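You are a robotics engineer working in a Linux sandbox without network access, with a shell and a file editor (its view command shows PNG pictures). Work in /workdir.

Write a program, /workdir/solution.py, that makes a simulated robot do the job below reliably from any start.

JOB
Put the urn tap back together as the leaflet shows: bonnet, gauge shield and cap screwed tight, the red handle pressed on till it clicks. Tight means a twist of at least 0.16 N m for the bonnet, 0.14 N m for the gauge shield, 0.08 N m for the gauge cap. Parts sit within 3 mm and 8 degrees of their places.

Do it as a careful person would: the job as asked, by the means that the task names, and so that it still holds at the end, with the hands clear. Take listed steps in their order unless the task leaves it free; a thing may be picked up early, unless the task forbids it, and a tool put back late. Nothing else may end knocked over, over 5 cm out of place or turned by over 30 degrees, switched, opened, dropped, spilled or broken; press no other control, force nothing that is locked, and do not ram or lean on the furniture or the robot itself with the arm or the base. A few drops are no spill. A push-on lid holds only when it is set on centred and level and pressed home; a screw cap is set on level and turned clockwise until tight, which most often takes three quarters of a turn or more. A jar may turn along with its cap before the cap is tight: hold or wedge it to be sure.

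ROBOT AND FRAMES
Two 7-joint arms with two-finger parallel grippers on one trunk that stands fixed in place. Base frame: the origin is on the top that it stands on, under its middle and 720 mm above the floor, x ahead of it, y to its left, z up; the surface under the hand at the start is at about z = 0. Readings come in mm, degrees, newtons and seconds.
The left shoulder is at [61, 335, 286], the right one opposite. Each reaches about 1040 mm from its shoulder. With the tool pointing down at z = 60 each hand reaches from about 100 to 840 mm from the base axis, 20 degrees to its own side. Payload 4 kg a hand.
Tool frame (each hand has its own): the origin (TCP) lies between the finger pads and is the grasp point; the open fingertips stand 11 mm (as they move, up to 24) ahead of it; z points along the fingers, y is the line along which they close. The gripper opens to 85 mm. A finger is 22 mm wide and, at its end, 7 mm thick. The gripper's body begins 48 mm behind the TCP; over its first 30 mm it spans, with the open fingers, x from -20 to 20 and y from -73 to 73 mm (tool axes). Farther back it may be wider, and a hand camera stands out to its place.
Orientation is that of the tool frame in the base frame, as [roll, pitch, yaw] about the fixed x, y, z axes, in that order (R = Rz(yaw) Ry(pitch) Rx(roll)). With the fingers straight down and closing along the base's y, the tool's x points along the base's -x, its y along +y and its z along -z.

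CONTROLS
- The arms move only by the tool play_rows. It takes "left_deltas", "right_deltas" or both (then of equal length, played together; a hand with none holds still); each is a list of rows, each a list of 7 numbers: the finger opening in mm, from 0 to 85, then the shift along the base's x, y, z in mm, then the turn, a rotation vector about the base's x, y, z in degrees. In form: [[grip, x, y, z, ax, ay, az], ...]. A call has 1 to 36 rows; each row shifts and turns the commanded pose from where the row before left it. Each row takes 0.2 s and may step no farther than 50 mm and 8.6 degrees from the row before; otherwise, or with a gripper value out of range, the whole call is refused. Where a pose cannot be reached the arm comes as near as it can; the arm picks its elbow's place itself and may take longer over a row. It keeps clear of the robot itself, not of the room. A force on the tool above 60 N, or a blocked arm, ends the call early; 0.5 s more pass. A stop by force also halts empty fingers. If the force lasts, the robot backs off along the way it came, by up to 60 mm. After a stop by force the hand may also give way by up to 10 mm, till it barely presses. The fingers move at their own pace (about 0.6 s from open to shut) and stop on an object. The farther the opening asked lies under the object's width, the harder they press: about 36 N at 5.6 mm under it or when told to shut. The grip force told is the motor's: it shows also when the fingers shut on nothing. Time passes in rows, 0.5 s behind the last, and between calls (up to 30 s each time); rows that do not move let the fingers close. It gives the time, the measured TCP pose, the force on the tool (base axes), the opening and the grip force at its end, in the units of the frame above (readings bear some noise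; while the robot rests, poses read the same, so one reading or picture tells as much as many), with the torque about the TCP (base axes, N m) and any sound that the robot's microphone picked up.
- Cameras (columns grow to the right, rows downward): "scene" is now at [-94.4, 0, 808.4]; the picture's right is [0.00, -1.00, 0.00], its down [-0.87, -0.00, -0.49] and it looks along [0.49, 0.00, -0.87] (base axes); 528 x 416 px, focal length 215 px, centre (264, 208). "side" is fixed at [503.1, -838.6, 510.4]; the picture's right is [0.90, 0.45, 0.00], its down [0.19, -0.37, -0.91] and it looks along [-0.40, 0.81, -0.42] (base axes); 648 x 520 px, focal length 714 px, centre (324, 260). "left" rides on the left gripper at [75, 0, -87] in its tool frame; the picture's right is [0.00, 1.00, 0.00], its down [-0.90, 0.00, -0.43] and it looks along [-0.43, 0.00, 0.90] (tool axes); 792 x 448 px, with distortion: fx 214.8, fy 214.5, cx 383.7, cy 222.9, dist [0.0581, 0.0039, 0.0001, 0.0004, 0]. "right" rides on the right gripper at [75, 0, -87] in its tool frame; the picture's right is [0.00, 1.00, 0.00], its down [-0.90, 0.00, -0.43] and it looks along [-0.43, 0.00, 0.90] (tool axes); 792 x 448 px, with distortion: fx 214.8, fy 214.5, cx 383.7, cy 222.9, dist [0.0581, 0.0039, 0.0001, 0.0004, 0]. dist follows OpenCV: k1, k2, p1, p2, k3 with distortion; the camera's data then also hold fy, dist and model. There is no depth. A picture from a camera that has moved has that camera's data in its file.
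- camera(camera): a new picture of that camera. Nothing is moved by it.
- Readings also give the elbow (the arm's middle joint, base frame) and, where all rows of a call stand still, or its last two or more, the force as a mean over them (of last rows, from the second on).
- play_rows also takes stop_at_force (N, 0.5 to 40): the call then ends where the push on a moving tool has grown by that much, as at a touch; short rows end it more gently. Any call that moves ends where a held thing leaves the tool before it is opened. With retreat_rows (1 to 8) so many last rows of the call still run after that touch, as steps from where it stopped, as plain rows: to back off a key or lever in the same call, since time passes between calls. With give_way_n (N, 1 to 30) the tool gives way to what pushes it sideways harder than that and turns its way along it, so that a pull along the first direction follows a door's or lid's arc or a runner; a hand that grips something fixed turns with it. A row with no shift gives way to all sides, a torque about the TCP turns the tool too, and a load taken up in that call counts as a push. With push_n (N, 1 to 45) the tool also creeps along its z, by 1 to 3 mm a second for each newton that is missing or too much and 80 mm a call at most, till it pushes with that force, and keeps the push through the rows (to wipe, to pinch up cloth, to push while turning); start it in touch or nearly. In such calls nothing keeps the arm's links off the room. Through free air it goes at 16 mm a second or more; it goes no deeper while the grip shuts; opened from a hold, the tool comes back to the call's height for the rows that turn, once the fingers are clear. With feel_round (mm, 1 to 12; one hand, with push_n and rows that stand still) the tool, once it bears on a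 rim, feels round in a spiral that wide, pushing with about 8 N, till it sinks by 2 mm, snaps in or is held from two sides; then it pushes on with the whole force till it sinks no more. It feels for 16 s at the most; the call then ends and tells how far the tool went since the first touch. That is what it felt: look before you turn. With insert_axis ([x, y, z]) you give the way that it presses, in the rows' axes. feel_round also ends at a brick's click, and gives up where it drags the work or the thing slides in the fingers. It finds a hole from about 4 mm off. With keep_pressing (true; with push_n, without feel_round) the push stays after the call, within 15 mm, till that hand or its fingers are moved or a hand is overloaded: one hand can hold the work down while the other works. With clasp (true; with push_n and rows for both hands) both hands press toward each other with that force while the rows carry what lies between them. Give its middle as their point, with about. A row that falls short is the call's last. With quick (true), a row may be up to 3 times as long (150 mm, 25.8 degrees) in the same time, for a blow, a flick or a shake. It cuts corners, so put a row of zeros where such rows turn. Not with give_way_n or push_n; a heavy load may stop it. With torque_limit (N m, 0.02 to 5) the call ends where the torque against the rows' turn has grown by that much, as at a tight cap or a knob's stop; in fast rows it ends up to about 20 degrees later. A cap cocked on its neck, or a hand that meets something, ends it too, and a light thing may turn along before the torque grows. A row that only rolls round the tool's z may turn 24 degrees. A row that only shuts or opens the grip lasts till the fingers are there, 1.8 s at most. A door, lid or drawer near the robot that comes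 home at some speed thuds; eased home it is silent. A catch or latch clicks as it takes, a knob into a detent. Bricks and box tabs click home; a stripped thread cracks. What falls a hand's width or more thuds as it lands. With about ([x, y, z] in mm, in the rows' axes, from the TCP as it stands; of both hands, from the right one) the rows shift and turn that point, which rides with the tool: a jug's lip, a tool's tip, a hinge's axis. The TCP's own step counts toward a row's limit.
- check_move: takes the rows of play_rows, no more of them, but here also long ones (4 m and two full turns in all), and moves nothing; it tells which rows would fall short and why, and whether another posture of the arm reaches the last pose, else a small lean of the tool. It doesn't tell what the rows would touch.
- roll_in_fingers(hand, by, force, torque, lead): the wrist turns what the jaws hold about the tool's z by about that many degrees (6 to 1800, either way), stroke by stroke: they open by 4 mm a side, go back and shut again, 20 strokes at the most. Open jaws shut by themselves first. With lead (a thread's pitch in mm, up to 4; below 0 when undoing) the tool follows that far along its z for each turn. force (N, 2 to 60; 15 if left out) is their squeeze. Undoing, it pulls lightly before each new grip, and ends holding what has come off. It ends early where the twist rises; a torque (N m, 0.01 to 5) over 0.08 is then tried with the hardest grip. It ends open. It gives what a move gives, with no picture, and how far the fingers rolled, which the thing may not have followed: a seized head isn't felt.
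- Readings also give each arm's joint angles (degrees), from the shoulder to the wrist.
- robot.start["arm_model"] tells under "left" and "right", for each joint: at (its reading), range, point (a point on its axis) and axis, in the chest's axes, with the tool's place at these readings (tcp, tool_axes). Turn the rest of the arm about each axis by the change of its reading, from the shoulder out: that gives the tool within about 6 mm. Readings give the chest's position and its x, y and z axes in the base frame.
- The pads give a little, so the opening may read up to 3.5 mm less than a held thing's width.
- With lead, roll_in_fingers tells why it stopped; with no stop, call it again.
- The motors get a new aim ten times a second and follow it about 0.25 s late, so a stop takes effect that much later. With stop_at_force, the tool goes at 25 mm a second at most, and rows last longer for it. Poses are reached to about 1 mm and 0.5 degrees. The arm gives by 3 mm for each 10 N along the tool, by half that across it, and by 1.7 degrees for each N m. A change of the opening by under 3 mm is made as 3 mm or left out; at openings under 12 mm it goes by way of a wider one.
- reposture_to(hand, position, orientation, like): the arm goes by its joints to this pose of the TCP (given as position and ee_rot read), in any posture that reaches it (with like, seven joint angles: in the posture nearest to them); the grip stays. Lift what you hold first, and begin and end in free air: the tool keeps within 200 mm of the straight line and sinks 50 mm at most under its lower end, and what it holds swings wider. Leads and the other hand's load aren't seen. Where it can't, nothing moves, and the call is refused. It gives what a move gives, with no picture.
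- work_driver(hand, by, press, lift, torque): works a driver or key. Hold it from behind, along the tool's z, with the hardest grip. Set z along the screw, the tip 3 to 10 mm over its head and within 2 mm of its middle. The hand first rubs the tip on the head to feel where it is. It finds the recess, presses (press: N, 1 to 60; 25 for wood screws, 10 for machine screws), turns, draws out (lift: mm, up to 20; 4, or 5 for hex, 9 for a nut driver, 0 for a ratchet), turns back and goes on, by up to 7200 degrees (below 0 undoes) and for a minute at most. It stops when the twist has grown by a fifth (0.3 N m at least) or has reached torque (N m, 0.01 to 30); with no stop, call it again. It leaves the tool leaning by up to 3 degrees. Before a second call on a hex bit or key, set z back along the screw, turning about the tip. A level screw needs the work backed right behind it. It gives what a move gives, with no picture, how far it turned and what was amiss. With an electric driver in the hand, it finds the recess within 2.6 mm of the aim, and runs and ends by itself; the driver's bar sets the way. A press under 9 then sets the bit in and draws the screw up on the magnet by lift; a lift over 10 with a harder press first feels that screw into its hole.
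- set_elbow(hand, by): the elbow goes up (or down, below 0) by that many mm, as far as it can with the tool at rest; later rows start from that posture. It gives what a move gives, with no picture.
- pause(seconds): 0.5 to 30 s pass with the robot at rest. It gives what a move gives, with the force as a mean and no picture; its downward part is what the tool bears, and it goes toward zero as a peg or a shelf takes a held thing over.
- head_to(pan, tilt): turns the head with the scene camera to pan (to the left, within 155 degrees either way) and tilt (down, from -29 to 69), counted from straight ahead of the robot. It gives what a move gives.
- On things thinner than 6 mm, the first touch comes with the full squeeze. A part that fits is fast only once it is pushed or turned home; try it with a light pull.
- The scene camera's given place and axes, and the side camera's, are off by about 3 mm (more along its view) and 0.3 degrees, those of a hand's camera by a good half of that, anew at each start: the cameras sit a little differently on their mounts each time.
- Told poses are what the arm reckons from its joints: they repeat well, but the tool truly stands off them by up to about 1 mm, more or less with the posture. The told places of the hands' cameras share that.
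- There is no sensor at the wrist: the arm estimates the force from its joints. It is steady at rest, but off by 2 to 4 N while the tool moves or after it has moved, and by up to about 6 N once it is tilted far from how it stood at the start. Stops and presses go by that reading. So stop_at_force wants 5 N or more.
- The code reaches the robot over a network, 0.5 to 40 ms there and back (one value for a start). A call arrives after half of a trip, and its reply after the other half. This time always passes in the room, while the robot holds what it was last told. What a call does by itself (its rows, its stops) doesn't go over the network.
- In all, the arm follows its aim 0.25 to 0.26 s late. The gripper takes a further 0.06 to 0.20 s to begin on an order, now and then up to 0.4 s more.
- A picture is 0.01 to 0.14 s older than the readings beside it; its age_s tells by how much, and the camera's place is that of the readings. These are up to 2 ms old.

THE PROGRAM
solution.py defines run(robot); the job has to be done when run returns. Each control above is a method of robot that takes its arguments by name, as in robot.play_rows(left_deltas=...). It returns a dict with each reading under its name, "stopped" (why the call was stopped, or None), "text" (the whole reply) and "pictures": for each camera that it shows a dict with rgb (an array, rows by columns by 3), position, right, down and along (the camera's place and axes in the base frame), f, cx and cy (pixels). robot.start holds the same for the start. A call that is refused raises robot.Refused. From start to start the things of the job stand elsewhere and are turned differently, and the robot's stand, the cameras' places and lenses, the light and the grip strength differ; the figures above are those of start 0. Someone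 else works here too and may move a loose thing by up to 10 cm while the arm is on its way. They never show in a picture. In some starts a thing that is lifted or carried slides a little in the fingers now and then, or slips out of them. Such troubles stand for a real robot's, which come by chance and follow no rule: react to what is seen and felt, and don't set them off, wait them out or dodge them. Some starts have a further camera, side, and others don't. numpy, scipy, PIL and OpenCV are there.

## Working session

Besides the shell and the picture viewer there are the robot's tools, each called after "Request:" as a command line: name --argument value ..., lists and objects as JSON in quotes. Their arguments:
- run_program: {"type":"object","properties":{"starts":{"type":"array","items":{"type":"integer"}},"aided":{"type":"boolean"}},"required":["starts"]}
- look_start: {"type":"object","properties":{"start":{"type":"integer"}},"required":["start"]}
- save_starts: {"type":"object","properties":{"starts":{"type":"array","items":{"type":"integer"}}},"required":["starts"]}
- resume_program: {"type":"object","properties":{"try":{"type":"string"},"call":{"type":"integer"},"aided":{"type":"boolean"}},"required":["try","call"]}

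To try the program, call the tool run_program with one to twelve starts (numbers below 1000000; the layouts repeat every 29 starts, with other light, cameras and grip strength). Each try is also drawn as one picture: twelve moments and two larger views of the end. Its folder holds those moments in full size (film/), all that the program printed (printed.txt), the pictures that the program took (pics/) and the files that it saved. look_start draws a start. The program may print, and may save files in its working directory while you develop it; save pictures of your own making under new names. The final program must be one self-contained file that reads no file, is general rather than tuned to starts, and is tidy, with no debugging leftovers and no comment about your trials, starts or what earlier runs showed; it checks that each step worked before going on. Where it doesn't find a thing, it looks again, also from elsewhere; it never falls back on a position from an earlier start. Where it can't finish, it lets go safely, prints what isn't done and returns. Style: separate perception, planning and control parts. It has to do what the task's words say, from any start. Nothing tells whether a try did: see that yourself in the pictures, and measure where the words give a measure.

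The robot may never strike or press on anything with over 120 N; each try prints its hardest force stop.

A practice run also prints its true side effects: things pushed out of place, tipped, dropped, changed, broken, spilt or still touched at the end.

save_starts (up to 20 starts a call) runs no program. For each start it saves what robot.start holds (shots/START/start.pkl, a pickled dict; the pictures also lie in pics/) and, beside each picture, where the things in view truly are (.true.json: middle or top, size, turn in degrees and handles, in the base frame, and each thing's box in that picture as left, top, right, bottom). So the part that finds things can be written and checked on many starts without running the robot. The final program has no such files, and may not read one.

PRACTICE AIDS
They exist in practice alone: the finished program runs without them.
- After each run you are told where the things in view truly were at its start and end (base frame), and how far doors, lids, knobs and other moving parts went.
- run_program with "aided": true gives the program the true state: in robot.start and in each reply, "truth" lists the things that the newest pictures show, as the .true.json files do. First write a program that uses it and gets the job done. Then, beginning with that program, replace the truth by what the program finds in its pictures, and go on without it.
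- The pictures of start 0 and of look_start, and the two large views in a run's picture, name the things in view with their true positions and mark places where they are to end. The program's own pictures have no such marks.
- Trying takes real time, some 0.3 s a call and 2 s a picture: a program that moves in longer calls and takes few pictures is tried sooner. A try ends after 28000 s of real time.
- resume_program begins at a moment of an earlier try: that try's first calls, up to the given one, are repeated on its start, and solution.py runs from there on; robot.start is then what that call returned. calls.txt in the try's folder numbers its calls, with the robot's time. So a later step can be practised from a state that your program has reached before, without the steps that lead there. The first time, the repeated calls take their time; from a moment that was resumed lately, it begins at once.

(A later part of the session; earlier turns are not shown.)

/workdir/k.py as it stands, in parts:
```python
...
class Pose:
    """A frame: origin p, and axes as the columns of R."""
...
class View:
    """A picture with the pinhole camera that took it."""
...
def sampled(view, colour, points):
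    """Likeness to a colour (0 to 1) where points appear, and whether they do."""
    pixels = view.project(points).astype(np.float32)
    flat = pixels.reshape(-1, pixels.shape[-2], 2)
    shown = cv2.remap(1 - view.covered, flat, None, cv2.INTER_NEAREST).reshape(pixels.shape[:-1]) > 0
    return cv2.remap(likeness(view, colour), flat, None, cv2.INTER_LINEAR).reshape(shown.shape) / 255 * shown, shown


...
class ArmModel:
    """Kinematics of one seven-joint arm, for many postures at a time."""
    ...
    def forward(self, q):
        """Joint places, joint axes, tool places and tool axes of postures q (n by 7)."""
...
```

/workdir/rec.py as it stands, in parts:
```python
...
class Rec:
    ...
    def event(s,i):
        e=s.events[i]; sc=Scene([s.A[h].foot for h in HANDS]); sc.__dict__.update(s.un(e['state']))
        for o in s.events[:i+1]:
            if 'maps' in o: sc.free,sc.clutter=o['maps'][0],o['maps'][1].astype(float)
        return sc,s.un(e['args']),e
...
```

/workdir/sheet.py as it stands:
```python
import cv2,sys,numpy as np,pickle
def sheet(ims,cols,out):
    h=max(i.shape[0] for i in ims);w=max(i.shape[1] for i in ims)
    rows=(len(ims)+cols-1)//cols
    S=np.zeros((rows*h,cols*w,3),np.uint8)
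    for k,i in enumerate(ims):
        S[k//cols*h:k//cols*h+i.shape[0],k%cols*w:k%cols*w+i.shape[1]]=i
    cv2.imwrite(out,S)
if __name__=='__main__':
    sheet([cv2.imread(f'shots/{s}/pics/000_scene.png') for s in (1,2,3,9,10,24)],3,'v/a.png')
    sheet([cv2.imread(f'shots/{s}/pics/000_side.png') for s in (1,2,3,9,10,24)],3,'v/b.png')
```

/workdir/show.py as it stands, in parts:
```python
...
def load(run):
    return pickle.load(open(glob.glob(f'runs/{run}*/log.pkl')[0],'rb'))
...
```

```bash
cd /workdir && cat wrap.py mk.sh rec.py dev.py ed.py tr.sh mkres.py; ls runs | tail -40; df -h . | tail -1
```

```text
# ---------------- development wrapper (not part of the final program)
import pickle as _pk, time as _tm, traceback as _tb, threading as _th
np.set_printoptions(precision=1, suppress=True, linewidth=220)
_LONG = dict(cup='seat cup', stem='valve stem', spring='valve spring', bonnet='bonnet', handle='tap handle', seal='gauge seal',
             tube='sight tube', shield='gauge shield', cap='gauge cap')
_D = SimpleNamespace(out=None, pics=[], events=[], truth={}, n=0, t=0.0, depth=0, start=None)


def _say(*a):
    print('%3d %6.1f' % (_D.n, _D.t), *a, file=_D.out, flush=True)


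class _Proxy:
    def __init__(s, robot):
        s._r, s.start, s.Refused = robot, robot.start, robot.Refused

    def __getattr__(s, name):
        def call(**k):
            _D.n += 1
            try:
                r = getattr(s._r, name)(**k)
            except s.Refused as e:
                _say('REFUSED', name, str(e)[:200])
                raise
            for t in r.get('truth') or []:
                _D.truth[t['name']] = dict(t, n=_D.n)
            if name == 'check_move':
                if 'every row is in reach' not in r['text']:
                    _say('check_move NO', r['text'][:160].replace('\n', ' '))
                return r
            _D.t = r.get('t', _D.t)
            if name == 'camera':
                p = dict(r['pictures'][k['camera']])
                r['pictures'][k['camera']]['rgb'] = rgb = np.asarray(p['rgb'], np.uint8)
                p['rgb'] = cv2.imencode('.png', rgb)[1]
                _D.pics.append(dict(p, n=_D.n, key=rgb[::50, ::50].tobytes(), truth=r.get('truth')))
                _say('PIC', len(_D.pics) - 1, k['camera'])
                return r
            h = k.get('hand') or ('left' if 'left_deltas' in k else 'right')
            rows = k.get(h + '_deltas')
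            m = __import__('re').search(r'hardest press[^:]*: *([0-9.]+)', r['text'])
            if m and m.group(1) != getattr(_D, 'hard', '0'): _D.hard = m.group(1); _say('HARDEST', _D.hard); print('ARM PRESS', _D.hard, 'at call', _D.n)
            if 'short' in r['text'] or 'reach' in r['text']: _say('TEXT', r['text'][r['text'].find('head pan'):][:400].replace('\n', ' '))
            o = {a: b for a, b in k.items() if not a.endswith('_deltas') and a not in ('hand', 'like', 'position', 'orientation')}
            f = lambda a: np.array(r[h + a])
            _say(h[0], name[:4], (len(rows), np.sum(rows, 0)[1:4]) if rows else '', o or '', '->', f('_position'), 'F', f('_wrist_force'),
                 'w', r[h + '_width'], r[h + '_grasp_force'], 'q', np.round(f('_joint angles')).astype(int).tolist(), (r['stopped'] or '')[:90],
                 r.get('heard') or '', r.get('fingers rolled', ''))
            return r
        return call


def _pack(x):
    if isinstance(x, View):
        key = x.rgb[::50, ::50].tobytes()
        return ('view', next((i for i, p in enumerate(_D.pics) if p['key'] == key), -1), x.pose.p, x.pose.R, cv2.imencode('.png', x.covered)[1])
    if isinstance(x, Pose): return ('pose', x.p, x.R)
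    if isinstance(x, Load): return ('load', x.name, _pack(x.pose))
    if isinstance(x, Step): return ('step', x.part)
    if isinstance(x, Kind): return ('kind', x.label)
    if isinstance(x, Match): return ('match', _pack(x.pose), x.score, x.colour)
    if isinstance(x, (list, tuple)): return [_pack(a) for a in x]
    if isinstance(x, dict): return {a: _pack(b) for a, b in x.items()}
    return x


def _desc(name, pose):
    if not pose: return 'none'
    k = PARTS[name]; t = _D.truth.get(_LONG[name])
    s = '%s tilt %.0f yaw %.0f' % (pose.apply(k.middle), angle_between(pose.axis, Z), yaw_of(pose))
    return s + (' TRUE %s tilt %s (n%d)' % (t['centre'], t['tilt'], t['n']) if t else '')


def _trace(cls, name, report):
    inner = getattr(cls, name)
    def outer(self, *a, **k):
        state = _pack({f: getattr(self, f) for f in ('tap', 'block', 'loose', 'fitted', 'ruled_out')})
        args, t = _pack(a), _tm.process_time()
        _D.depth += 1
        try:
            r = inner(self, *a, **k)
        finally:
            _D.depth -= 1
        if not _D.depth:
            _D.events.append(dict(what=name, n=_D.n, state=state, args=args, result=_pack(r), truth=dict(_D.truth)))
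            if name == 'survey' and self.clutter is not None:
                _D.events[-1]['maps'] = (self.free, self.clutter.clip(-100, 120).round().astype(np.int8))
            _say('E%d' % (len(_D.events) - 1), name.upper(), '%.1fs' % (_tm.process_time() - t), report(self, r, *a))
        return r
    setattr(cls, name, outer)


_trace(Scene, 'survey', lambda s, r, *a: 'tap %s block %s\n' % (s.tap and (s.tap.p, round(yaw_of(s.tap), 1)), s.block and s.block.p)
       + '\n'.join('      %s %s' % (n, _desc(n, s.loose.get(n))) for n in PARTS if n not in s.fitted))
_trace(Scene, 'sight', lambda s, r, n, *a: n + ' ' + _desc(n, s.loose.get(n)))
_trace(Scene, 'sight_load', lambda s, r, load, v, tool, *a: '%s slid %s %.2f %.2f held %s ax %s | %s' % (load.name, r, s.dbg[0].score, s.dbg[1].score, load.pose.p, load.pose.axis * 57.3, _desc(load.name, tool @ load.pose)))
_trace(Scene, 'sight_target', lambda s, r, *a: 'meets %s rests %s tap %s' % (*r, s.tap.p))
for _n in ('sight_fitted',):
    if hasattr(Scene, _n):
        _trace(Scene, _n, lambda s, r, step, *a: '%s %s | %s' % (step.part, r, _desc(step.part, s.fitted.get(step.part) or s.loose.get(step.part))))
_mit = Scene.match_in_tap
def _mit2(s, n, g, *a):
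    o = _mit(s, n, g, *a); r = s.dbg; _say('MATCH score %.2f col %.2f off %s | %s' % (r.score, r.colour, r.pose.p - g.p, _desc(n, r.pose))); return o
Scene.match_in_tap = _mit2


def _mark(name, report=lambda *a: ''):
    inner = getattr(Assembler, name)
    def outer(self, *a, **k):
        _say('>>', name, report(*a, **k))
        try:
            return inner(self, *a, **k)
        except Trouble as e:
            _say('!! TROUBLE in', name, e)
            raise
    setattr(Assembler, name, outer)


_mark('assemble', lambda step, *a: '=================== ' + step.part)
_mark('take', lambda n, p, *a: '%s cost %.1f lean %.0f' % (p.hand, p.cost, angle_between(p.poses[3].axis, -Z)))
for _n in ('take_back', 'set_down', 'lower', 'inspect', 'recover', 'survey'):
    _mark(_n, lambda *a, **k: '')
_run = run


def run(robot):
    _D.out = open('trace.txt', 'w')
    for t in robot.start.get('truth') or []:
        _D.truth[t['name']] = dict(t, n=0)
    try:
        _run(_Proxy(robot))
    except BaseException:
        _say(_tb.format_exc())
        print(_tb.format_exc()[-600:])
    finally:
        print('calls', _D.n, 't', _D.t, 'cpu %.0f' % _tm.process_time())
        for i in range(0, len(_D.pics), 50): _pk.dump(_D.pics[i:i + 50], open('recpics%03d.pkl' % i, 'wb'))
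        _pk.dump(dict(events=_D.events, start={k: v for k, v in robot.start.items() if k != 'pictures'}), open('rec.pkl', 'wb'))
cat src/*.py dev.py > k.py
cat src/*.py wrap.py > solution.py
from k import *
class Rec:
    def __init__(s,run,start=None):
        d=glob.glob(f'runs/{int(run):03d}_start{"*" if start is None else start}')[0]; s.dir=d
        s.__dict__.update(pickle.load(open(d+'/rec.pkl','rb')))
        if 'pics' not in s.__dict__: s.pics=sum((pickle.load(open(f,'rb')) for f in sorted(glob.glob(d+'/recpics*.pkl'))),[])
        if 'arm_model' not in s.start: s.start=pickle.load(open(glob.glob('runs/034_start'+d.split('start')[1])[0]+'/rec.pkl','rb'))['start']
        st=s.start; chest=Pose(np.array(st["chest position"],float),Rotation.from_matrix(np.array(st["chest axes"],float).T).as_matrix())
        s.A={h:ArmModel(st['arm_model'][h],chest) for h in HANDS}; s.views={}
    def pic(s,i):
        p=dict(s.pics[i]); p['rgb']=cv2.imdecode(p['rgb'],1); return p
    def un(s,x):
        if isinstance(x,tuple):
            if x[0]=='view':
                if x[1] not in s.views: s.views[x[1]]=View(s.pic(x[1]))
                v=copy(s.views[x[1]]); v.pose=Pose(x[2],x[3]); v.covered=cv2.imdecode(x[4],0); v.index=x[1]; return v
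            if x[0]=='pose': return Pose(x[1],x[2])
            if x[0]=='load': return Load(x[1],s.un(x[2]))
            if x[0]=='step': return step_of(x[1])
            if x[0]=='kind': return next(k for k in [TAP,BLOCK,*PARTS.values()] if k.label==x[1])
            if x[0]=='match': return Match(s.un(x[1]),x[2],0,x[3])
        if isinstance(x,list): return [s.un(a) for a in x]
        if isinstance(x,dict): return {a:s.un(b) for a,b in x.items()}
        return x
    def event(s,i):
        e=s.events[i]; sc=Scene([s.A[h].foot for h in HANDS]); sc.__dict__.update(s.un(e['state']))
        for o in s.events[:i+1]:
            if 'maps' in o: sc.free,sc.clutter=o['maps'][0],o['maps'][1].astype(float)
        return sc,s.un(e['args']),e
def edgepts(shape,pose,v):
    p,_=shape.edges(pose.local(v.pose.p)); return pose.apply(p)
def truepose(name,e):
    t=e['truth'].get(PARTS[name].label); return t and np.array(t['centre'])
import pickle,glob,json,sys,time
from sheet import sheet
np.set_printoptions(precision=2,suppress=True,linewidth=200)
def tri(obs):
    A=np.zeros((3,3));b=np.zeros(3)
    for v,px in obs:
        d=v.rays([px])[0];M=np.eye(3)-np.outer(d,d);A+=M;b+=M@v.pose.p
    p=np.linalg.solve(A,b)
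    return p,[np.linalg.norm(v.project(p)-px).round(1) for v,px in obs]
def loadpic(f):
    d=json.load(open(f[:-4]+'.json')); d['rgb']=cv2.imread(f)[:,:,::-1].copy(); return d
def toolpose(r,h): return Pose(np.array(r[h+'_position'],float), Rotation.from_euler('xyz',r[h+'_ee_rot'],degrees=True).as_matrix())
def zoom(v,centre,half=50,k=5,pts=(),gain=1.0,cols=((0,0,255),(255,0,0),(0,255,255),(255,0,255))):
    c=np.round(v.project(np.array(centre,float)) if len(centre)==3 else centre).astype(int)
    hx,hy=(half,half) if np.isscalar(half) else half
    M=np.array([[k,0,(hx-c[0])*k],[0,k,(hy-c[1])*k]],float)
    im=cv2.warpAffine(cv2.convertScaleAbs(v.rgb[:,:,::-1],alpha=gain),M,(int(2*hx*k),int(2*hy*k)),flags=cv2.INTER_CUBIC)
    for P,col in zip(pts,cols):
        P=np.asarray(P,float)
        if len(P)==0: continue
        for u in (v.project(P) if P.shape[-1]==3 else P).reshape(-1,2):
            u=M@[*u,1]
            if abs(u).max()<5000: cv2.circle(im,(int(u[0]*8),int(u[1]*8)),8,col,-1,cv2.LINE_AA,3)
    return im
def circ(c,r,n=60,R=np.eye(3)):
    a=np.linspace(0,2*np.pi,n,endpoint=False); return np.array(c)+r*np.stack([np.cos(a),np.sin(a),0*a],1)@R.T
def seg(a,b,n=20): return np.linspace(np.array(a,float),np.array(b,float),n)
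def boxpts(lo,hi,n=15):
    c=np.array([[x,y,z] for x in (lo[0],hi[0]) for y in (lo[1],hi[1]) for z in (lo[2],hi[2])],float)
    return np.vstack([seg(c[i],c[j],n) for i in range(8) for j in range(i) if bin(i^j).count('1')==1])
from scipy.optimize import least_squares
MOUNT={'left':Pose(np.array([74.5,0.2,-86.7]),Rotation.from_matrix(np.array([[0,1,0],[-.903,0,-.43],[-.43,0,.903]]).T).as_matrix())}
def delta(v): return Pose(np.array(v[:3],float),Rotation.from_rotvec(np.radians(v[3:6])).as_matrix())
def paramfit(build,x0,views,prior=None,reaches=(5,3,2,1.5,1.5,1.2),verbose=True):
    """build(x,k,eye=None)->(shape,pose,campose); numeric fit with fixed sample topology per round"""
    x=np.array(x0,float)
    def raw(x,k):
        sh,pose,cp=build(x,k); eye=pose.local(cp.p)
        S=[]
        for piece,pp in sh.drawn:
            S.append(rawedges(piece,pp.local(eye),pp))
        p,t=joined(S); return sh,pose,cp,eye,p,t
    for reach in reaches:
        data=[]
        for k,v in enumerate(views):
            sh,pose,cp,eye,p,t=raw(x,k); v.pose=cp
            keep=~sh.hides(p,eye)&v.sees(v.project(pose.apply(p)))
            u,n=v.normals(pose.apply(p[keep]),t[keep]@pose.R.T)
            o,w=v.nearest_edges(u,n,reach); data.append((keep,u+o[:,None]*n,n,np.sqrt(w/(1+(o/max(reach/3,0.35))**2))))
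        def res(y):
            R=[]
            for k,v in enumerate(views):
                sh,pose,cp,eye,p,t=raw(y,k); v.pose=cp; keep,u,n,w=data[k]
                R.append(w*((v.project(pose.apply(p[keep]))-u)*n).sum(1))
            if prior is not None: R.append((y-x0)/np.array(prior)*0.8)
            return np.concatenate(R)
        r=least_squares(res,x,max_nfev=3,method='trf',x_scale='jac'); x=r.x
        res(x)
    if verbose: print('median res',np.median(abs(r.fun)))
    return x,data
def rawedges(piece,eye,pp):
    def ls(a,b,n): 
        return a+(np.arange(n)[:,None]+.5)/n*(b-a),np.tile(unit(b-a),(n,1))
    if isinstance(piece,Block):
        S=[ls(piece.corners[i],piece.corners[i|b],24) for i in range(8) for b in (1,2,4) if not i&b]
    else:
        a=np.linspace(0,2*np.pi,48,endpoint=False)
        S=[(np.column_stack([r*np.cos(a),r*np.sin(a),h+0*a]),np.column_stack([-np.sin(a),np.cos(a),0*a])) for h,r in piece.rings]
        for (h0,r0),(h1,r1) in zip(piece.outline,piece.outline[1:]):
            if piece.sides and h1-h0>0.01:
                c=(r0+(r1-r0)/(h1-h0)*(eye[2]-h0))/max(np.hypot(*eye[:2]),1e-6)
                for s in (-1,1):
                    out=heading(bearing(eye)+s*np.degrees(np.arccos(np.clip(c,-1,1))))
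                    k=1 if abs(c)<1 else 0.5
                    S.append(ls(k*r0*out+h0*Z,k*r1*out+h1*Z,12))
    p,t=joined(S); return pp.apply(p),t@pp.R.T
def sub(f,a,b,n=1):
    f=f if '/' in f or f.endswith('.py') else __import__('glob').glob(f'src/{f}_*.py')[0]
    s=open(f).read(); assert s.count(a)>=1,(f,a); open(f,'w').write(s.replace(a,b) if n==0 else s.replace(a,b,n))
def between(f,a,b,new):
    """replace from the start of a up to (not including) b; b None = end of file"""
    f=__import__('glob').glob(f'src/{f}_*.py')[0]
    s=open(f).read(); i=s.index(a); j=s.index(b,i) if b else len(s); open(f,'w').write(s[:i]+new+s[j:])
#!/bin/sh
# tr.sh run start : events only
f=$(ls -d runs/$(printf %03d ${1#0})_start${2:-*})/trace.txt
grep -E "TROUBLE|SIGHT|MATCH|>>|REFUSED|check_move|roll|stopped|thud|snap|push_n|SURVEY" $f | cut -c1-${3:-190}
# mkres.py RUN START CALL prelude.py : solution.py for resume_program; prelude defines go(job, robot)
from rec import *
import base64,zlib,subprocess
run,s,call=map(int,sys.argv[1:4]); R=Rec(run,s)
ev=[i for i,e in enumerate(R.events) if e['n']<=call]; e=R.events[ev[-1]+1 if ev[-1]+1<len(R.events) else ev[-1]]
mounts={}
for i,x in enumerate(R.events):
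    if x['what']=='sight_load':
        _,v,tool,_=R.un(x['args']); h=R.pics[v.index].get('hand') or None
        # which hand: the trace names it
        h=[l.split()[4] for l in open(R.dir+'/trace.txt') if ' PIC %d '%v.index in l][0]
        m=tool.inverse()@v.pose; mounts[h]=(m.p,m.R)
for h in HANDS: mounts.setdefault(h,list(mounts.values())[0])
keep={k:R.start[k] for k in('arm_model','chest position','chest axes')}
blob=base64.b64encode(zlib.compress(pickle.dumps(dict(start=keep,mounts=mounts,state=e['state'])))).decode()
subprocess.run('sh mk.sh',shell=True)
open('solution.py','a').write('''
import base64,zlib
_S=_pk.loads(zlib.decompress(base64.b64decode(%r)))
def _un(x):
    if isinstance(x,tuple) and x[0]=='pose': return Pose(x[1],x[2])
    if isinstance(x,dict): return {a:_un(b) for a,b in x.items()}
    return x
camera_mount=lambda picture,tool: Pose(*_S['mounts'][picture])
def _run(robot):
    robot.start={**robot.start,**_S['start'],'pictures':{h:h for h in HANDS}}
    job=Assembler(robot)
    for f in('tap','block','loose','fitted'): setattr(job.scene,f,_un(_S['state'][f]))
    go(job,robot)
'''%blob+open(sys.argv[4]).read())
034_start1
034_start2
034_start24
034_start25
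034_start6
035_start6
036_start6
037_start6
038_start6
039_start10
039_start11
039_start12
039_start13
039_start14
039_start24
039_start3
039_start4
039_start5
039_start7
039_start8
039_start9
040_start24
041_start24
042_start24
043_start16
043_start17
043_start18
043_start19
043_start20
043_start21
043_start22
043_start23
043_start24
043_start26
043_start27
043_start4
044_start27
045_start21
046_start21
047_start21
/dev/vda        252G  2.4G   79G   3% /
```

```bash
cd /workdir && ls shots/21 shots/21/pics; ls runs/043_start21 runs/043_start20; cat shots/21/pics/*scene*.true.json | head -c 6000
```

```text
shots/21:
pics
start.pkl

shots/21/pics:
000_left.json
000_left.png
000_left.true.json
000_right.json
000_right.png
000_right.true.json
000_scene.json
000_scene.png
000_scene.true.json
000_side.json
000_side.png
000_side.true.json
runs/043_start20:
calls.txt
film.png
printed.txt
solution.py
trace.txt

runs/043_start21:
calls.txt
film.png
printed.txt
solution.py
trace.txt
{"time_s": 0.0, "things": [{"name": "seat cup", "centre": [126.0, 103.0, 11.0], "size": [21.0, 21.0, 22.0], "yaw": 56.0, "tilt": 0, "foot_top_z": [0.0, 22.0], "box": [246, 228, 252, 234]}, {"name": "valve stem", "centre": [95.0, 149.0, 26.0], "size": [16.0, 16.0, 52.0], "yaw": -137.0, "tilt": 0, "foot_top_z": [0.0, 53.0]}, {"name": "valve spring", "centre": [212.0, -227.0, 8.0], "size": [15.0, 15.0, 16.0], "yaw": -175.0, "tilt": 0, "foot_top_z": [0.0, 16.0]}, {"name": "gauge seal", "centre": [89.0, -128.0, 4.0], "size": [14.0, 14.0, 8.0], "yaw": -31.0, "tilt": 0, "foot_top_z": [0.0, 8.0]}, {"name": "sight tube", "centre": [292.0, 118.0, 54.0], "size": [14.0, 14.0, 100.0], "yaw": -91.0, "tilt": 0, "foot_top_z": [4.0, 104.0], "box": [250, 181, 254, 194]}, {"name": "bonnet", "centre": [167.0, 175.0, 21.0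], "size": [41.0, 41.0, 41.0], "yaw": -121.0, "tilt": 0, "foot_top_z": [0.0, 41.0], "box": [228, 212, 239, 224]}, {"name": "tap handle", "centre": [370.0, 238.0, 9.0], "size": [21.0, 20.0, 50.0], "yaw": -138.0, "tilt": 99, "foot_top_z": [-5.0, 23.0], "box": [223, 169, 235, 179]}, {"name": "gauge shield", "centre": [116.0, 27.0, 14.0], "size": [32.0, 32.0, 96.0], "yaw": 138.0, "tilt": 93, "foot_top_z": [-4.0, 32.0], "box": [256, 225, 280, 246]}, {"name": "gauge cap", "centre": [102.0, -30.0, 8.0], "size": [32.0, 32.0, 15.0], "yaw": 136.0, "tilt": 0, "foot_top_z": [0.0, 15.0], "box": [278, 238, 286, 247]}, {"name": "leaflet", "centre": [442.0, -70.0, 133.0], "size": [420.0, 193.0, 265.0], "yaw": -93.0, "tilt": 0, "foot_top_z": [0.0, 265.0], "box": [249, 106, 376, 198]}, {"name": "draining block", "centre": [292.0, 143.0, 9.0], "size": [100.0, 40.0, 18.0], "yaw": -91.0, "tilt": 0, "foot_top_z": [0.0, 18.0], "box": [234, 186, 259, 199]}]}
```

```bash
cd /workdir && python3 -c "
import cv2,numpy as np
ims=[]
for s in (21,0,20,27):
    a=cv2.imread(f'shots/{s}/pics/000_scene.png'); ims.append(cv2.resize(a,None,fx=1.5,fy=1.5,interpolation=cv2.INTER_CUBIC))
cv2.imwrite('v/wall.png',np.vstack([np.hstack(ims[:2]),np.hstack(ims[2:])]))
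"; ls shots/*/pics/000_side.png | wc -l
```

```text
28
```

View /workdir/v/wall.png

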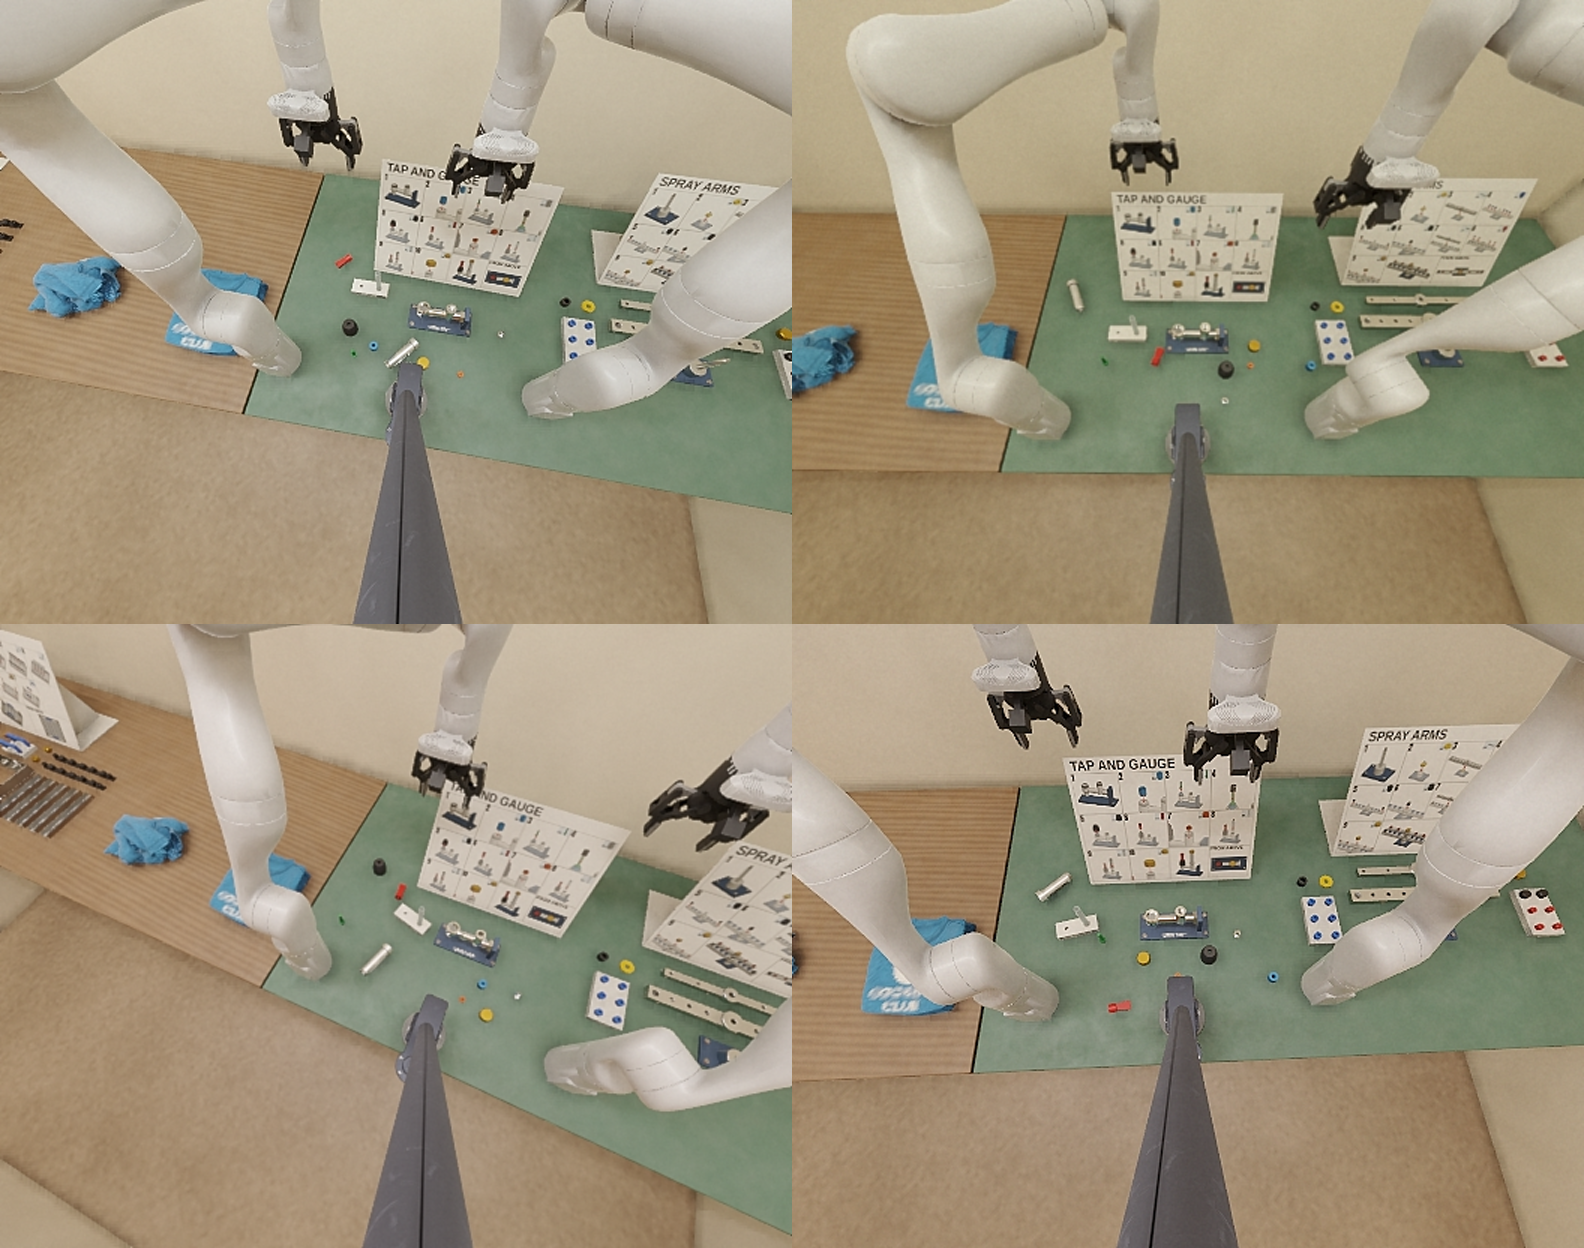

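View /workdir/shots/21/pics/000_side.png

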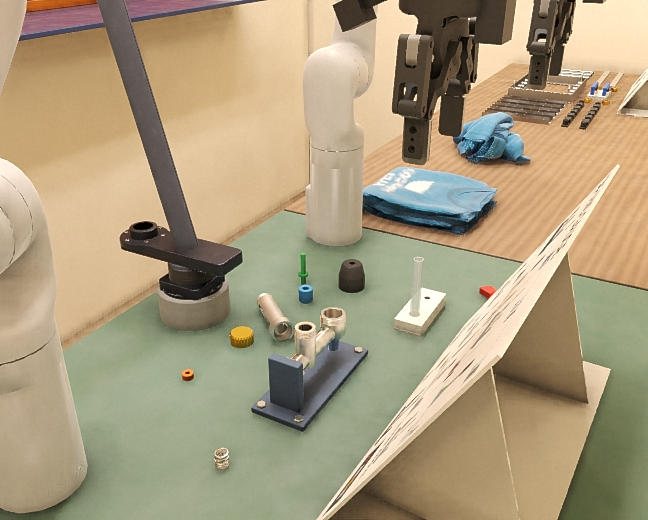

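```bash
cd /workdir && cat > t91.py <<'E'
from k import *
for s in range(29):
    try: st=pickle.load(open(f'shots/{s}/start.pkl','rb'))
    except: continue
    v=View(st['pictures']['scene'])
    G=np.moveaxis(np.mgrid[300:1100:2.5,-900:420:5,0:1],0,-1)[:,:,0]
    like,shown=sampled(v,'mat',G)
    m=ndimage.binary_opening(like>0.5,np.ones((5,3)))
    far=np.array([G[np.nonzero(m[:,j])[0].max(),j,0] if m[:,j].any() else 0 for j in range(m.shape[1])])
    T={t['name']:t for f in glob.glob(f'shots/{s}/pics/*.true.json') for t in json.load(open(f))['things']}
    ys=G[0,:,1]
    print(s,'far left',np.percentile(far[(ys>200)],80),'far right',np.percentile(far[(ys<-300)&(ys>-600)],90),'leaflet',T.get('leaflet',{}).get('centre'),T.get('leaflet',{}).get('yaw'),'hands',st['left_position'],st['right_position'], st['head pan, tilt'])
E
python3 t91.py; grep -n -B6 -A3 HARDEST runs/043_start21/trace.txt | cut -c1-230
```

```text
0 far left 732.5 far right 725.0 leaflet [489.0, -24.0, 133.0] -91.0 hands [535.7, 91.9, 309.3] [349.2, -299.3, 362.0] [0.0, 60.9]
1 far left 706.5 far right 700.0 leaflet [452.0, 6.0, 133.0] -93.0 hands [357.8, 116.2, 370.1] [373.1, -268.7, 317.8] [17.6, 65.7]
2 far left 700.0 far right 692.5 leaflet [506.0, -710.0, 133.0] -91.0 hands [458.4, 35.6, 385.2] [381.6, -498.1, 340.1] [14.8, 67.7]
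3 far left 697.5 far right 690.0 leaflet [506.0, -710.0, 133.0] -91.0 hands [459.7, 10.8, 384.9] [390.5, -513.9, 363.1] [1.0, 62.0]
4 far left 705.0 far right 695.0 leaflet [453.0, -59.0, 133.0] -91.0 hands [543.2, 10.9, 324.5] [428.8, -411.7, 329.4] [-4.9, 59.4]
5 far left 710.0 far right 695.0 leaflet [453.0, 11.0, 133.0] -91.0 hands [432.7, 156.1, 308.4] [414.6, -199.4, 343.6] [5.9, 68.8]
6 far left 712.5 far right 700.0 leaflet [453.0, 11.0, 133.0] -91.0 hands [427.9, 168.2, 357.9] [404.3, -218.7, 369.1] [-5.5, 64.5]
7 far left 690.0 far right 607.0000000000001 leaflet [454.0, -76.0, 133.0] -91.0 hands [543.1, -8.6, 314.0] [372.3, -396.1, 320.0] [-4.2, 70.9]
8 far left 737.5 far right 727.5 leaflet [489.0, 47.0, 133.0] -91.0 hands [425.5, 174.5, 339.0] [332.2, -176.6, 369.9] [14.3, 67.3]
9 far left 626.0 far right 697.5 leaflet [453.0, 82.0, 133.0] -91.0 hands [403.2, 456.3, 311.1] [376.1, 22.0, 304.5] [22.6, 65.4]
10 far left 705.0 far right 690.0 leaflet [506.0, -710.0, 133.0] -91.0 hands [543.1, 17.7, 306.8] [462.9, -434.5, 305.5] [-6.5, 67.4]
11 far left 692.5 far right 687.5 leaflet [446.0, 1.0, 133.0] -93.0 hands [510.2, 371.8, 321.8] [438.7, -139.8, 313.2] [16.6, 65.6]
12 far left 750.0 far right 737.5 leaflet [477.0, 22.0, 133.0] -89.0 hands [401.6, 223.4, 283.4] [440.7, -130.1, 300.6] [15.3, 67.4]
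13 far left 702.5 far right 695.0 leaflet [453.0, -59.0, 133.0] -91.0 hands [459.5, 18.2, 384.9] [361.3, -284.4, 373.8] [8.9, 68.8]
14 far left 700.0 far right 682.5 leaflet [505.0, -710.0, 133.0] -91.0 hands [456.2, -57.3, 385.3] [413.9, -470.8, 368.2] [0.4, 61.3]
16 far left 750.0 far right 738.0 leaflet [489.0, -26.0, 133.0] -90.0 hands [439.8, 135.8, 349.8] [419.8, -186.3, 367.4] [5.3, 66.5]
17 far left 735.0 far right 723.0 leaflet [490.0, -25.0, 133.0] -91.0 hands [480.6, 254.4, 299.9] [422.2, -182.3, 318.5] [-10.5, 68.8]
18 far left 702.5 far right 690.0 leaflet [453.0, 12.0, 133.0] -91.0 hands [370.4, 67.6, 376.2] [383.3, -255.0, 340.5] [8.9, 66.0]
19 far left 702.5 far right 687.5 leaflet [451.0, -65.0, 133.0] -93.0 hands [541.5, 38.6, 306.3] [424.2, -340.1, 284.4] [-5.6, 66.7]
20 far left 729.0 far right 722.5 leaflet [480.0, -44.0, 133.0] -90.0 hands [436.8, 143.0, 297.2] [459.8, -290.0, 343.1] [23.4, 66.6]
21 far left 695.0 far right 687.5 leaflet [442.0, -70.0, 133.0] -93.0 hands [399.7, 227.2, 339.0] [366.9, -83.5, 335.1] [9.0, 67.1]
22 far left 710.0 far right 697.5 leaflet [453.0, 12.0, 133.0] -91.0 hands [536.5, 88.4, 293.0] [349.3, -298.7, 378.7] [5.8, 65.4]
23 far left 705.0 far right 690.0 leaflet [453.0, -62.0, 133.0] -91.0 hands [457.7, 44.8, 385.7] [392.9, -446.1, 361.4] [-2.2, 67.6]
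24 far left 344.5 far right 342.5 leaflet [383.0, 139.0, 133.0] -91.0 hands [366.5, 454.9, 367.5] [376.3, 1.1, 281.5] [51.8, 68.8]
25 far left 697.5 far right 692.5 leaflet [453.0, -59.0, 133.0] -91.0 hands [359.7, 110.5, 368.7] [453.9, -299.6, 283.6] [-1.8, 68.8]
26 far left 710.0 far right 695.0 leaflet [449.0, -87.0, 133.0] -87.0 hands [459.3, 18.5, 371.1] [334.3, -316.0, 371.0] [-1.1, 67.9]
27 far left 710.0 far right 702.5 leaflet [453.0, 12.0, 133.0] -91.0 hands [493.6, 227.1, 319.6] [363.1, -98.3, 344.2] [-3.2, 68.8]
28 far left 695.0 far right 690.0 leaflet [453.0, 12.0, 133.0] -91.0 hands [475.4, 262.7, 349.4] [432.2, -155.6, 283.2] [2.3, 68.8]
500-450  743.3 l play (1, array([0., 0., 0.]))  -> [368.7 251.9  24.9] F [ 0.8 -1.2  1.7] w 32.6 0.0 q [6, 34, -12, 130, 24, 17, -26]   
501-451  745.2 l play (7, array([-0.1,  0. , 55. ]))  -> [368.5 252.   80.5] F [ 1.6 -1.4 -0.6] w 32.6 0.1 q [-2, 26, -21, 128, 20, 28, -22]   
502-453  750.3 l play (6, array([ 90.2, -19.5,   0. ]))  -> [441.4 233.5  83.5] F [ 2.   0.5 -1.4] w 32.6 0.1 q [10, 63, -7, 64, 3, 102, -5] stopped in row 6 (left hand): the arm was blocked (forearm on something outside); the com
503-453  750.3 !! TROUBLE in assemble stopped in row 6 (left hand): the arm was blocked (forearm on something outside); the commanded pose is now the measured one
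504-453  750.3 >> recover 
505-454  751.0 l play (1, array([0., 0., 0.]))  -> [441.4 233.6  83.5] F [ 2.1  0.5 -1.4] w 32.6 0.0 q [10, 63, -7, 64, 3, 102, -5]   
506:455  752.1 HARDEST 41
507-455  752.1 l play (3, array([33. , -7.2, 29.8]))  -> [453.1 230.1  99.3] F [ 1.5  0.5 -1.8] w 32.6 0.1 q [10, 64, -7, 60, 3, 106, -4] stopped in row 3 (left hand): the arm was blocked (forearm on something outside); the comm  
508-455  752.1 !! TROUBLE in recover stopped in row 3 (left hand): the arm was blocked (forearm on something outside); the commanded pose is now the measured one
509-455  752.1 >> recover 
510-456  752.8 l play (1, array([0., 0., 0.]))  -> [452.9 230.2  99.1] F [ 1.5  0.5 -1.8] w 32.6 0.0 q [10, 64, -7, 60, 3, 106, -4]   
511-457  753.6 l play (3, array([33.1, -7.1, 29.6]))  -> [453.4 230.1  99.8] F [ 1.2  0.5 -2. ] w 32.6 0.0 q [10, 64, -7, 60, 3, 106, -4] stopped in row 2 (left hand): the arm was blocked (forearm on something outside); the comm  
512-457  753.6 !! TROUBLE in recover stopped in row 2 (left hand): the arm was blocked (forearm on something outside); the commanded pose is now the measured one
513-457  753.6 >> recover 
514-458  754.3 l play (1, array([0., 0., 0.]))  -> [453.4 230.2 100. ] F [ 1.3  0.5 -2.1] w 32.6 0.0 q [10, 64, -7, 60, 3, 106, -4]   
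515:459  755.1 HARDEST 55
516-459  755.1 l play (3, array([33.2, -7.1, 29.6]))  -> [451.6 230.2 102.8] F [ 1.1 -0.2 -1.4] w 32.6 0.0 q [10, 64, -7, 60, 3, 106, -4] stopped in row 2 (left hand): the arm was blocked (forearm on something outside); the comm  
517-459  755.1 !! TROUBLE in recover stopped in row 2 (left hand): the arm was blocked (forearm on something outside); the commanded pose is now the measured one
518-459  755.1 >> recover 
```

```bash
cd /workdir && cat > t92.py <<'E'
from k import *
st=pickle.load(open(f'shots/21/start.pkl','rb'))
chest=Pose(np.array(st["chest position"],float),Rotation.from_matrix(np.array(st["chest axes"],float).T).as_matrix())
A=ArmModel(st['arm_model']['left'],chest)
P,ax,p,R=A.forward([10,63,-7,64,3,102,-5]); print(P[0],p,R[0][:,2])
P,ax,p,R=A.forward([10, 64, -7, 60, 3, 106, -4]); print(P[0],p,R[0][:,2])
print(A.hand,A.upper,A.fore)
E
python3 t92.py; python3 -c "
import cv2,numpy as np
ims=[cv2.resize(cv2.imread(f'shots/24/pics/000_{n}.png'),(792,560)) for n in ('scene','side','left','right')]
cv2.imwrite('v/wall.png',np.vstack([np.hstack(ims[:2]),np.hstack(ims[2:])]))
"
```

```text
[[ 59.87 329.82 157.5 ]
 [ 60.84 335.14 285.8 ]
 [246.6  308.88 381.33]
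 [429.69 270.29 477.56]
 [587.62 212.86 354.06]
 [668.62 186.72 290.95]
 [545.12 211.87 180.62]] [[440.49 233.34  87.06]] [-0.74  0.15 -0.66]
[[ 59.87 329.82 157.5 ]
 [ 60.84 335.14 285.8 ]
 [248.22 308.6  378.04]
 [432.93 269.72 470.99]
 [597.3  212.   356.35]
 [681.57 185.72 297.74]
 [556.15 211.06 189.65]] [[449.88 232.68  97.98]] [-0.75  0.15 -0.65]
309.5000276091887 420.74095274343466 314.4094487164741
```

View /workdir/v/wall.png

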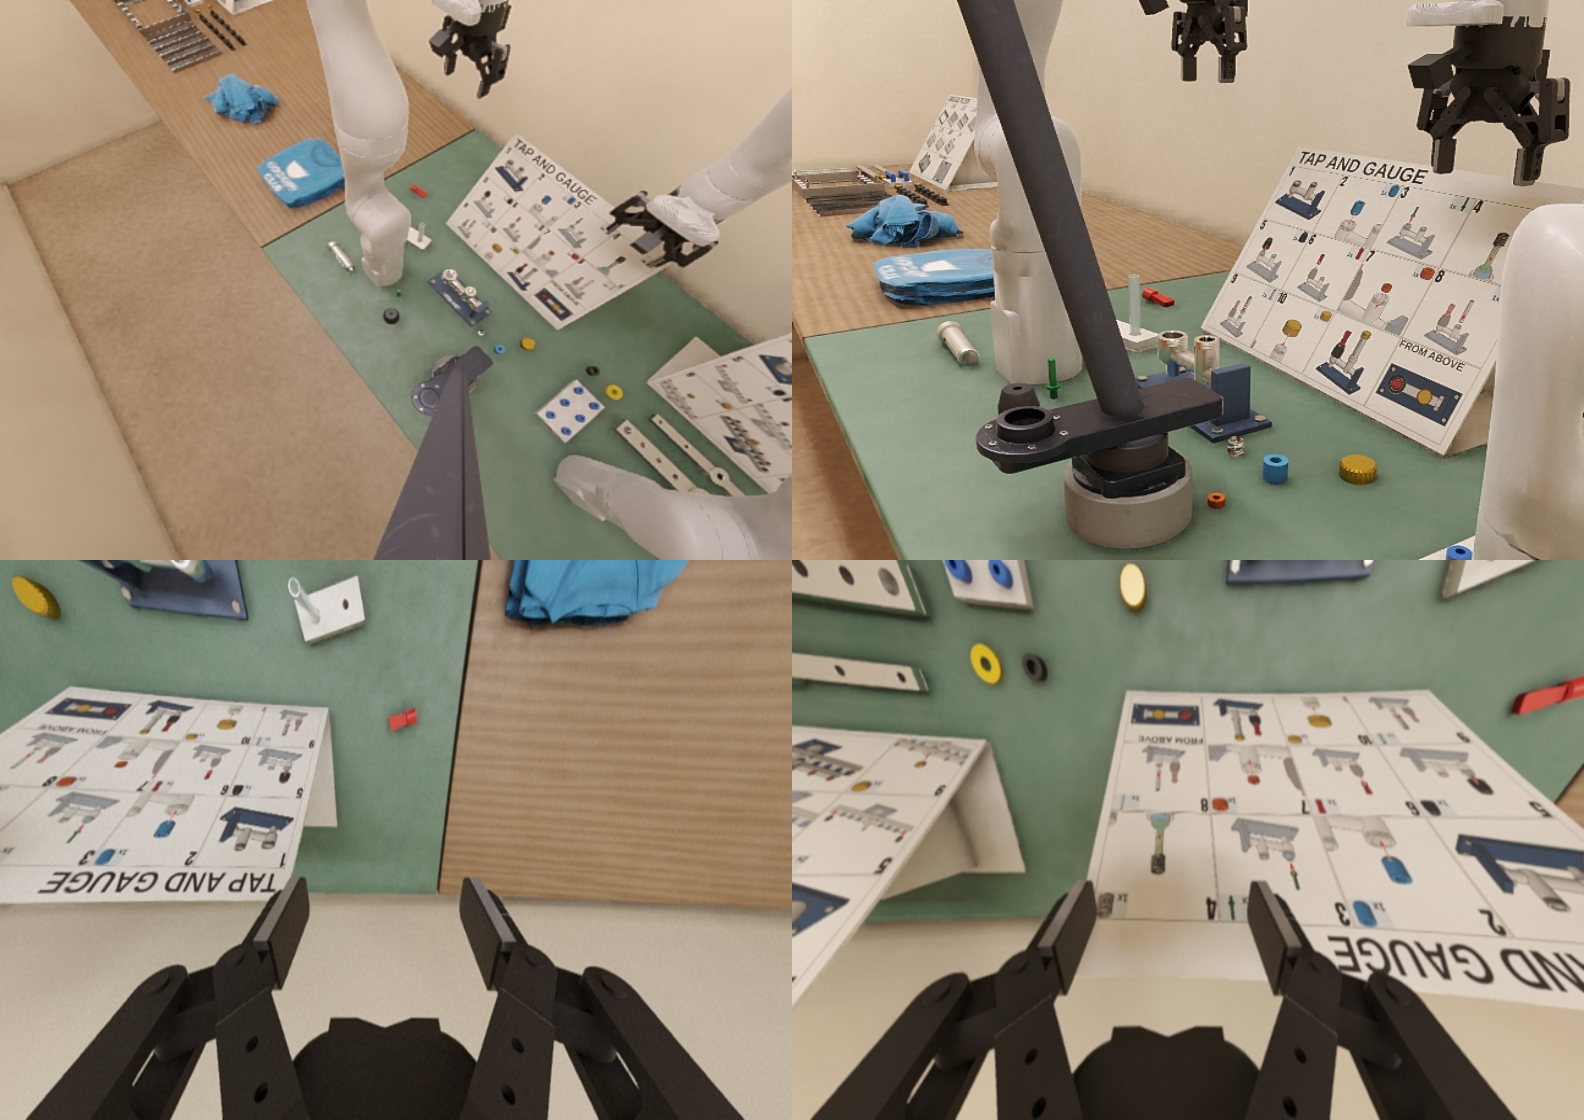

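```bash
cd /workdir && cat mkexp.py; cat pre4.py | head -40; cat > t93.py <<'E'
from rec import *
G=np.moveaxis(np.mgrid[0:1000:5.,-620:720:5.,0:1],0,-1)[:,:,0]
ims=[]
for run,s in ((32,1),(33,0),(33,7),(34,24)):
    try: R=Rec(run,s)
    except Exception as e: print(run,s,e); continue
    i=[i for i,e in enumerate(R.events) if e['what']=='survey'][0]
    sc,args,e=R.event(i); views=args[0]
    m=np.any([ndimage.binary_opening(sampled(v,'mat',G)[0]>0.5,np.ones((5,5))) for v in views],0)
    c=m.sum(1); print(run,s,len(views),[(int(G[j,0,0]),c[j]) for j in range(110,170,2)], sum(c[170:]))
    ims.append(np.uint8(m*255))
cv2.imwrite('v/wall.png',np.hstack(ims))
E
python3 t93.py
```

```text
import sys,glob
from k import *
d=pickle.load(open('shots/0/start.pkl','rb'))
MT={}
for h in HANDS:
    m,_=camera_mount(d['pictures'][h],toolpose(d,h)); MT[h]=[*m.p.tolist(),*np.degrees(Rotation.from_matrix(m.R).as_rotvec()).tolist()]
src=''.join(open(f).read() for f in ['src/a_geometry.py','src/b_shapes.py','src/c_models.py','src/d_view.py','src/e_fit.py','src/h_kin.py'])
open('solution.py','w').write(src+'\nAM=%r\nMT=%r\n'%(json.loads(json.dumps(d['arm_model'])),MT)+open('explib.py').read()+open(sys.argv[1]).read())
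def go(job,robot):
    arm=job.arms['right']; arm.asked_opening=0; job.arm=arm
    def show(tag):
        r=arm.body.readings
        s='%s p %s F %s M %s w %s %s %s'%(tag,arm.pose.p,arm.reading('wrist_force'),r['right_moment'],r['right_width'],r.get('heard') or '',(r['stopped'] or '')[:60])
        print(s); return 'snap' in s
    arm.creep(-22*Z); show('touch')
    p0=arm.aim
    for up,down,n in ((0,12,4),(0,12,2),(0,12,1),(0,18,1),(10,18,1),(25,18,1)):
        arm.move(p0.shifted(up*Z),shift=SLOW)
        a=arm.aim; b=p0.shifted(-down*Z)
        arm.play([a.toward(b,(i+1)/n) for i in range(n)]+[b]*2)
        if show('up %d down %d rows %d'%(up,down,n)): break
    arm.move(p0.shifted(10*Z),shift=SLOW)
32 1 8 [(550, np.int64(62)), (560, np.int64(63)), (570, np.int64(72)), (580, np.int64(72)), (590, np.int64(83)), (600, np.int64(110)), (610, np.int64(136)), (620, np.int64(134)), (630, np.int64(132)), (640, np.int64(130)), (650, np.int64(127)), (660, np.int64(128)), (670, np.int64(135)), (680, np.int64(139)), (690, np.int64(139)), (700, np.int64(105)), (710, np.int64(0)), (720, np.int64(0)), (730, np.int64(0)), (740, np.int64(0)), (750, np.int64(0)), (760, np.int64(0)), (770, np.int64(0)), (780, np.int64(0)), (790, np.int64(0)), (800, np.int64(0)), (810, np.int64(0)), (820, np.int64(0)), (830, np.int64(0)), (840, np.int64(0))] 0
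33 0 8 [(550, np.int64(74)), (560, np.int64(72)), (570, np.int64(71)), (580, np.int64(69)), (590, np.int64(67)), (600, np.int64(69)), (610, np.int64(68)), (620, np.int64(71)), (630, np.int64(88)), (640, np.int64(127)), (650, np.int64(143)), (660, np.int64(141)), (670, np.int64(140)), (680, np.int64(138)), (690, np.int64(140)), (700, np.int64(148)), (710, np.int64(154)), (720, np.int64(154)), (730, np.int64(154)), (740, np.int64(36)), (750, np.int64(0)), (760, np.int64(0)), (770, np.int64(0)), (780, np.int64(0)), (790, np.int64(0)), (800, np.int64(0)), (810, np.int64(0)), (820, np.int64(0)), (830, np.int64(0)), (840, np.int64(0))] 0
33 7 8 [(550, np.int64(64)), (560, np.int64(66)), (570, np.int64(69)), (580, np.int64(74)), (590, np.int64(79)), (600, np.int64(127)), (610, np.int64(144)), (620, np.int64(142)), (630, np.int64(141)), (640, np.int64(139)), (650, np.int64(137)), (660, np.int64(136)), (670, np.int64(135)), (680, np.int64(133)), (690, np.int64(132)), (700, np.int64(128)), (710, np.int64(0)), (720, np.int64(0)), (730, np.int64(0)), (740, np.int64(0)), (750, np.int64(0)), (760, np.int64(0)), (770, np.int64(0)), (780, np.int64(0)), (790, np.int64(0)), (800, np.int64(0)), (810, np.int64(0)), (820, np.int64(0)), (830, np.int64(0)), (840, np.int64(0))] 0
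34 24 8 [(550, np.int64(89)), (560, np.int64(90)), (570, np.int64(96)), (580, np.int64(102)), (590, np.int64(108)), (600, np.int64(113)), (610, np.int64(116)), (620, np.int64(116)), (630, np.int64(100)), (640, np.int64(0)), (650, np.int64(0)), (660, np.int64(0)), (670, np.int64(0)), (680, np.int64(0)), (690, np.int64(0)), (700, np.int64(0)), (710, np.int64(0)), (720, np.int64(0)), (730, np.int64(0)), (740, np.int64(0)), (750, np.int64(0)), (760, np.int64(0)), (770, np.int64(0)), (780, np.int64(0)), (790, np.int64(0)), (800, np.int64(0)), (810, np.int64(0)), (820, np.int64(0)), (830, np.int64(0)), (840, np.int64(0))] 0
```

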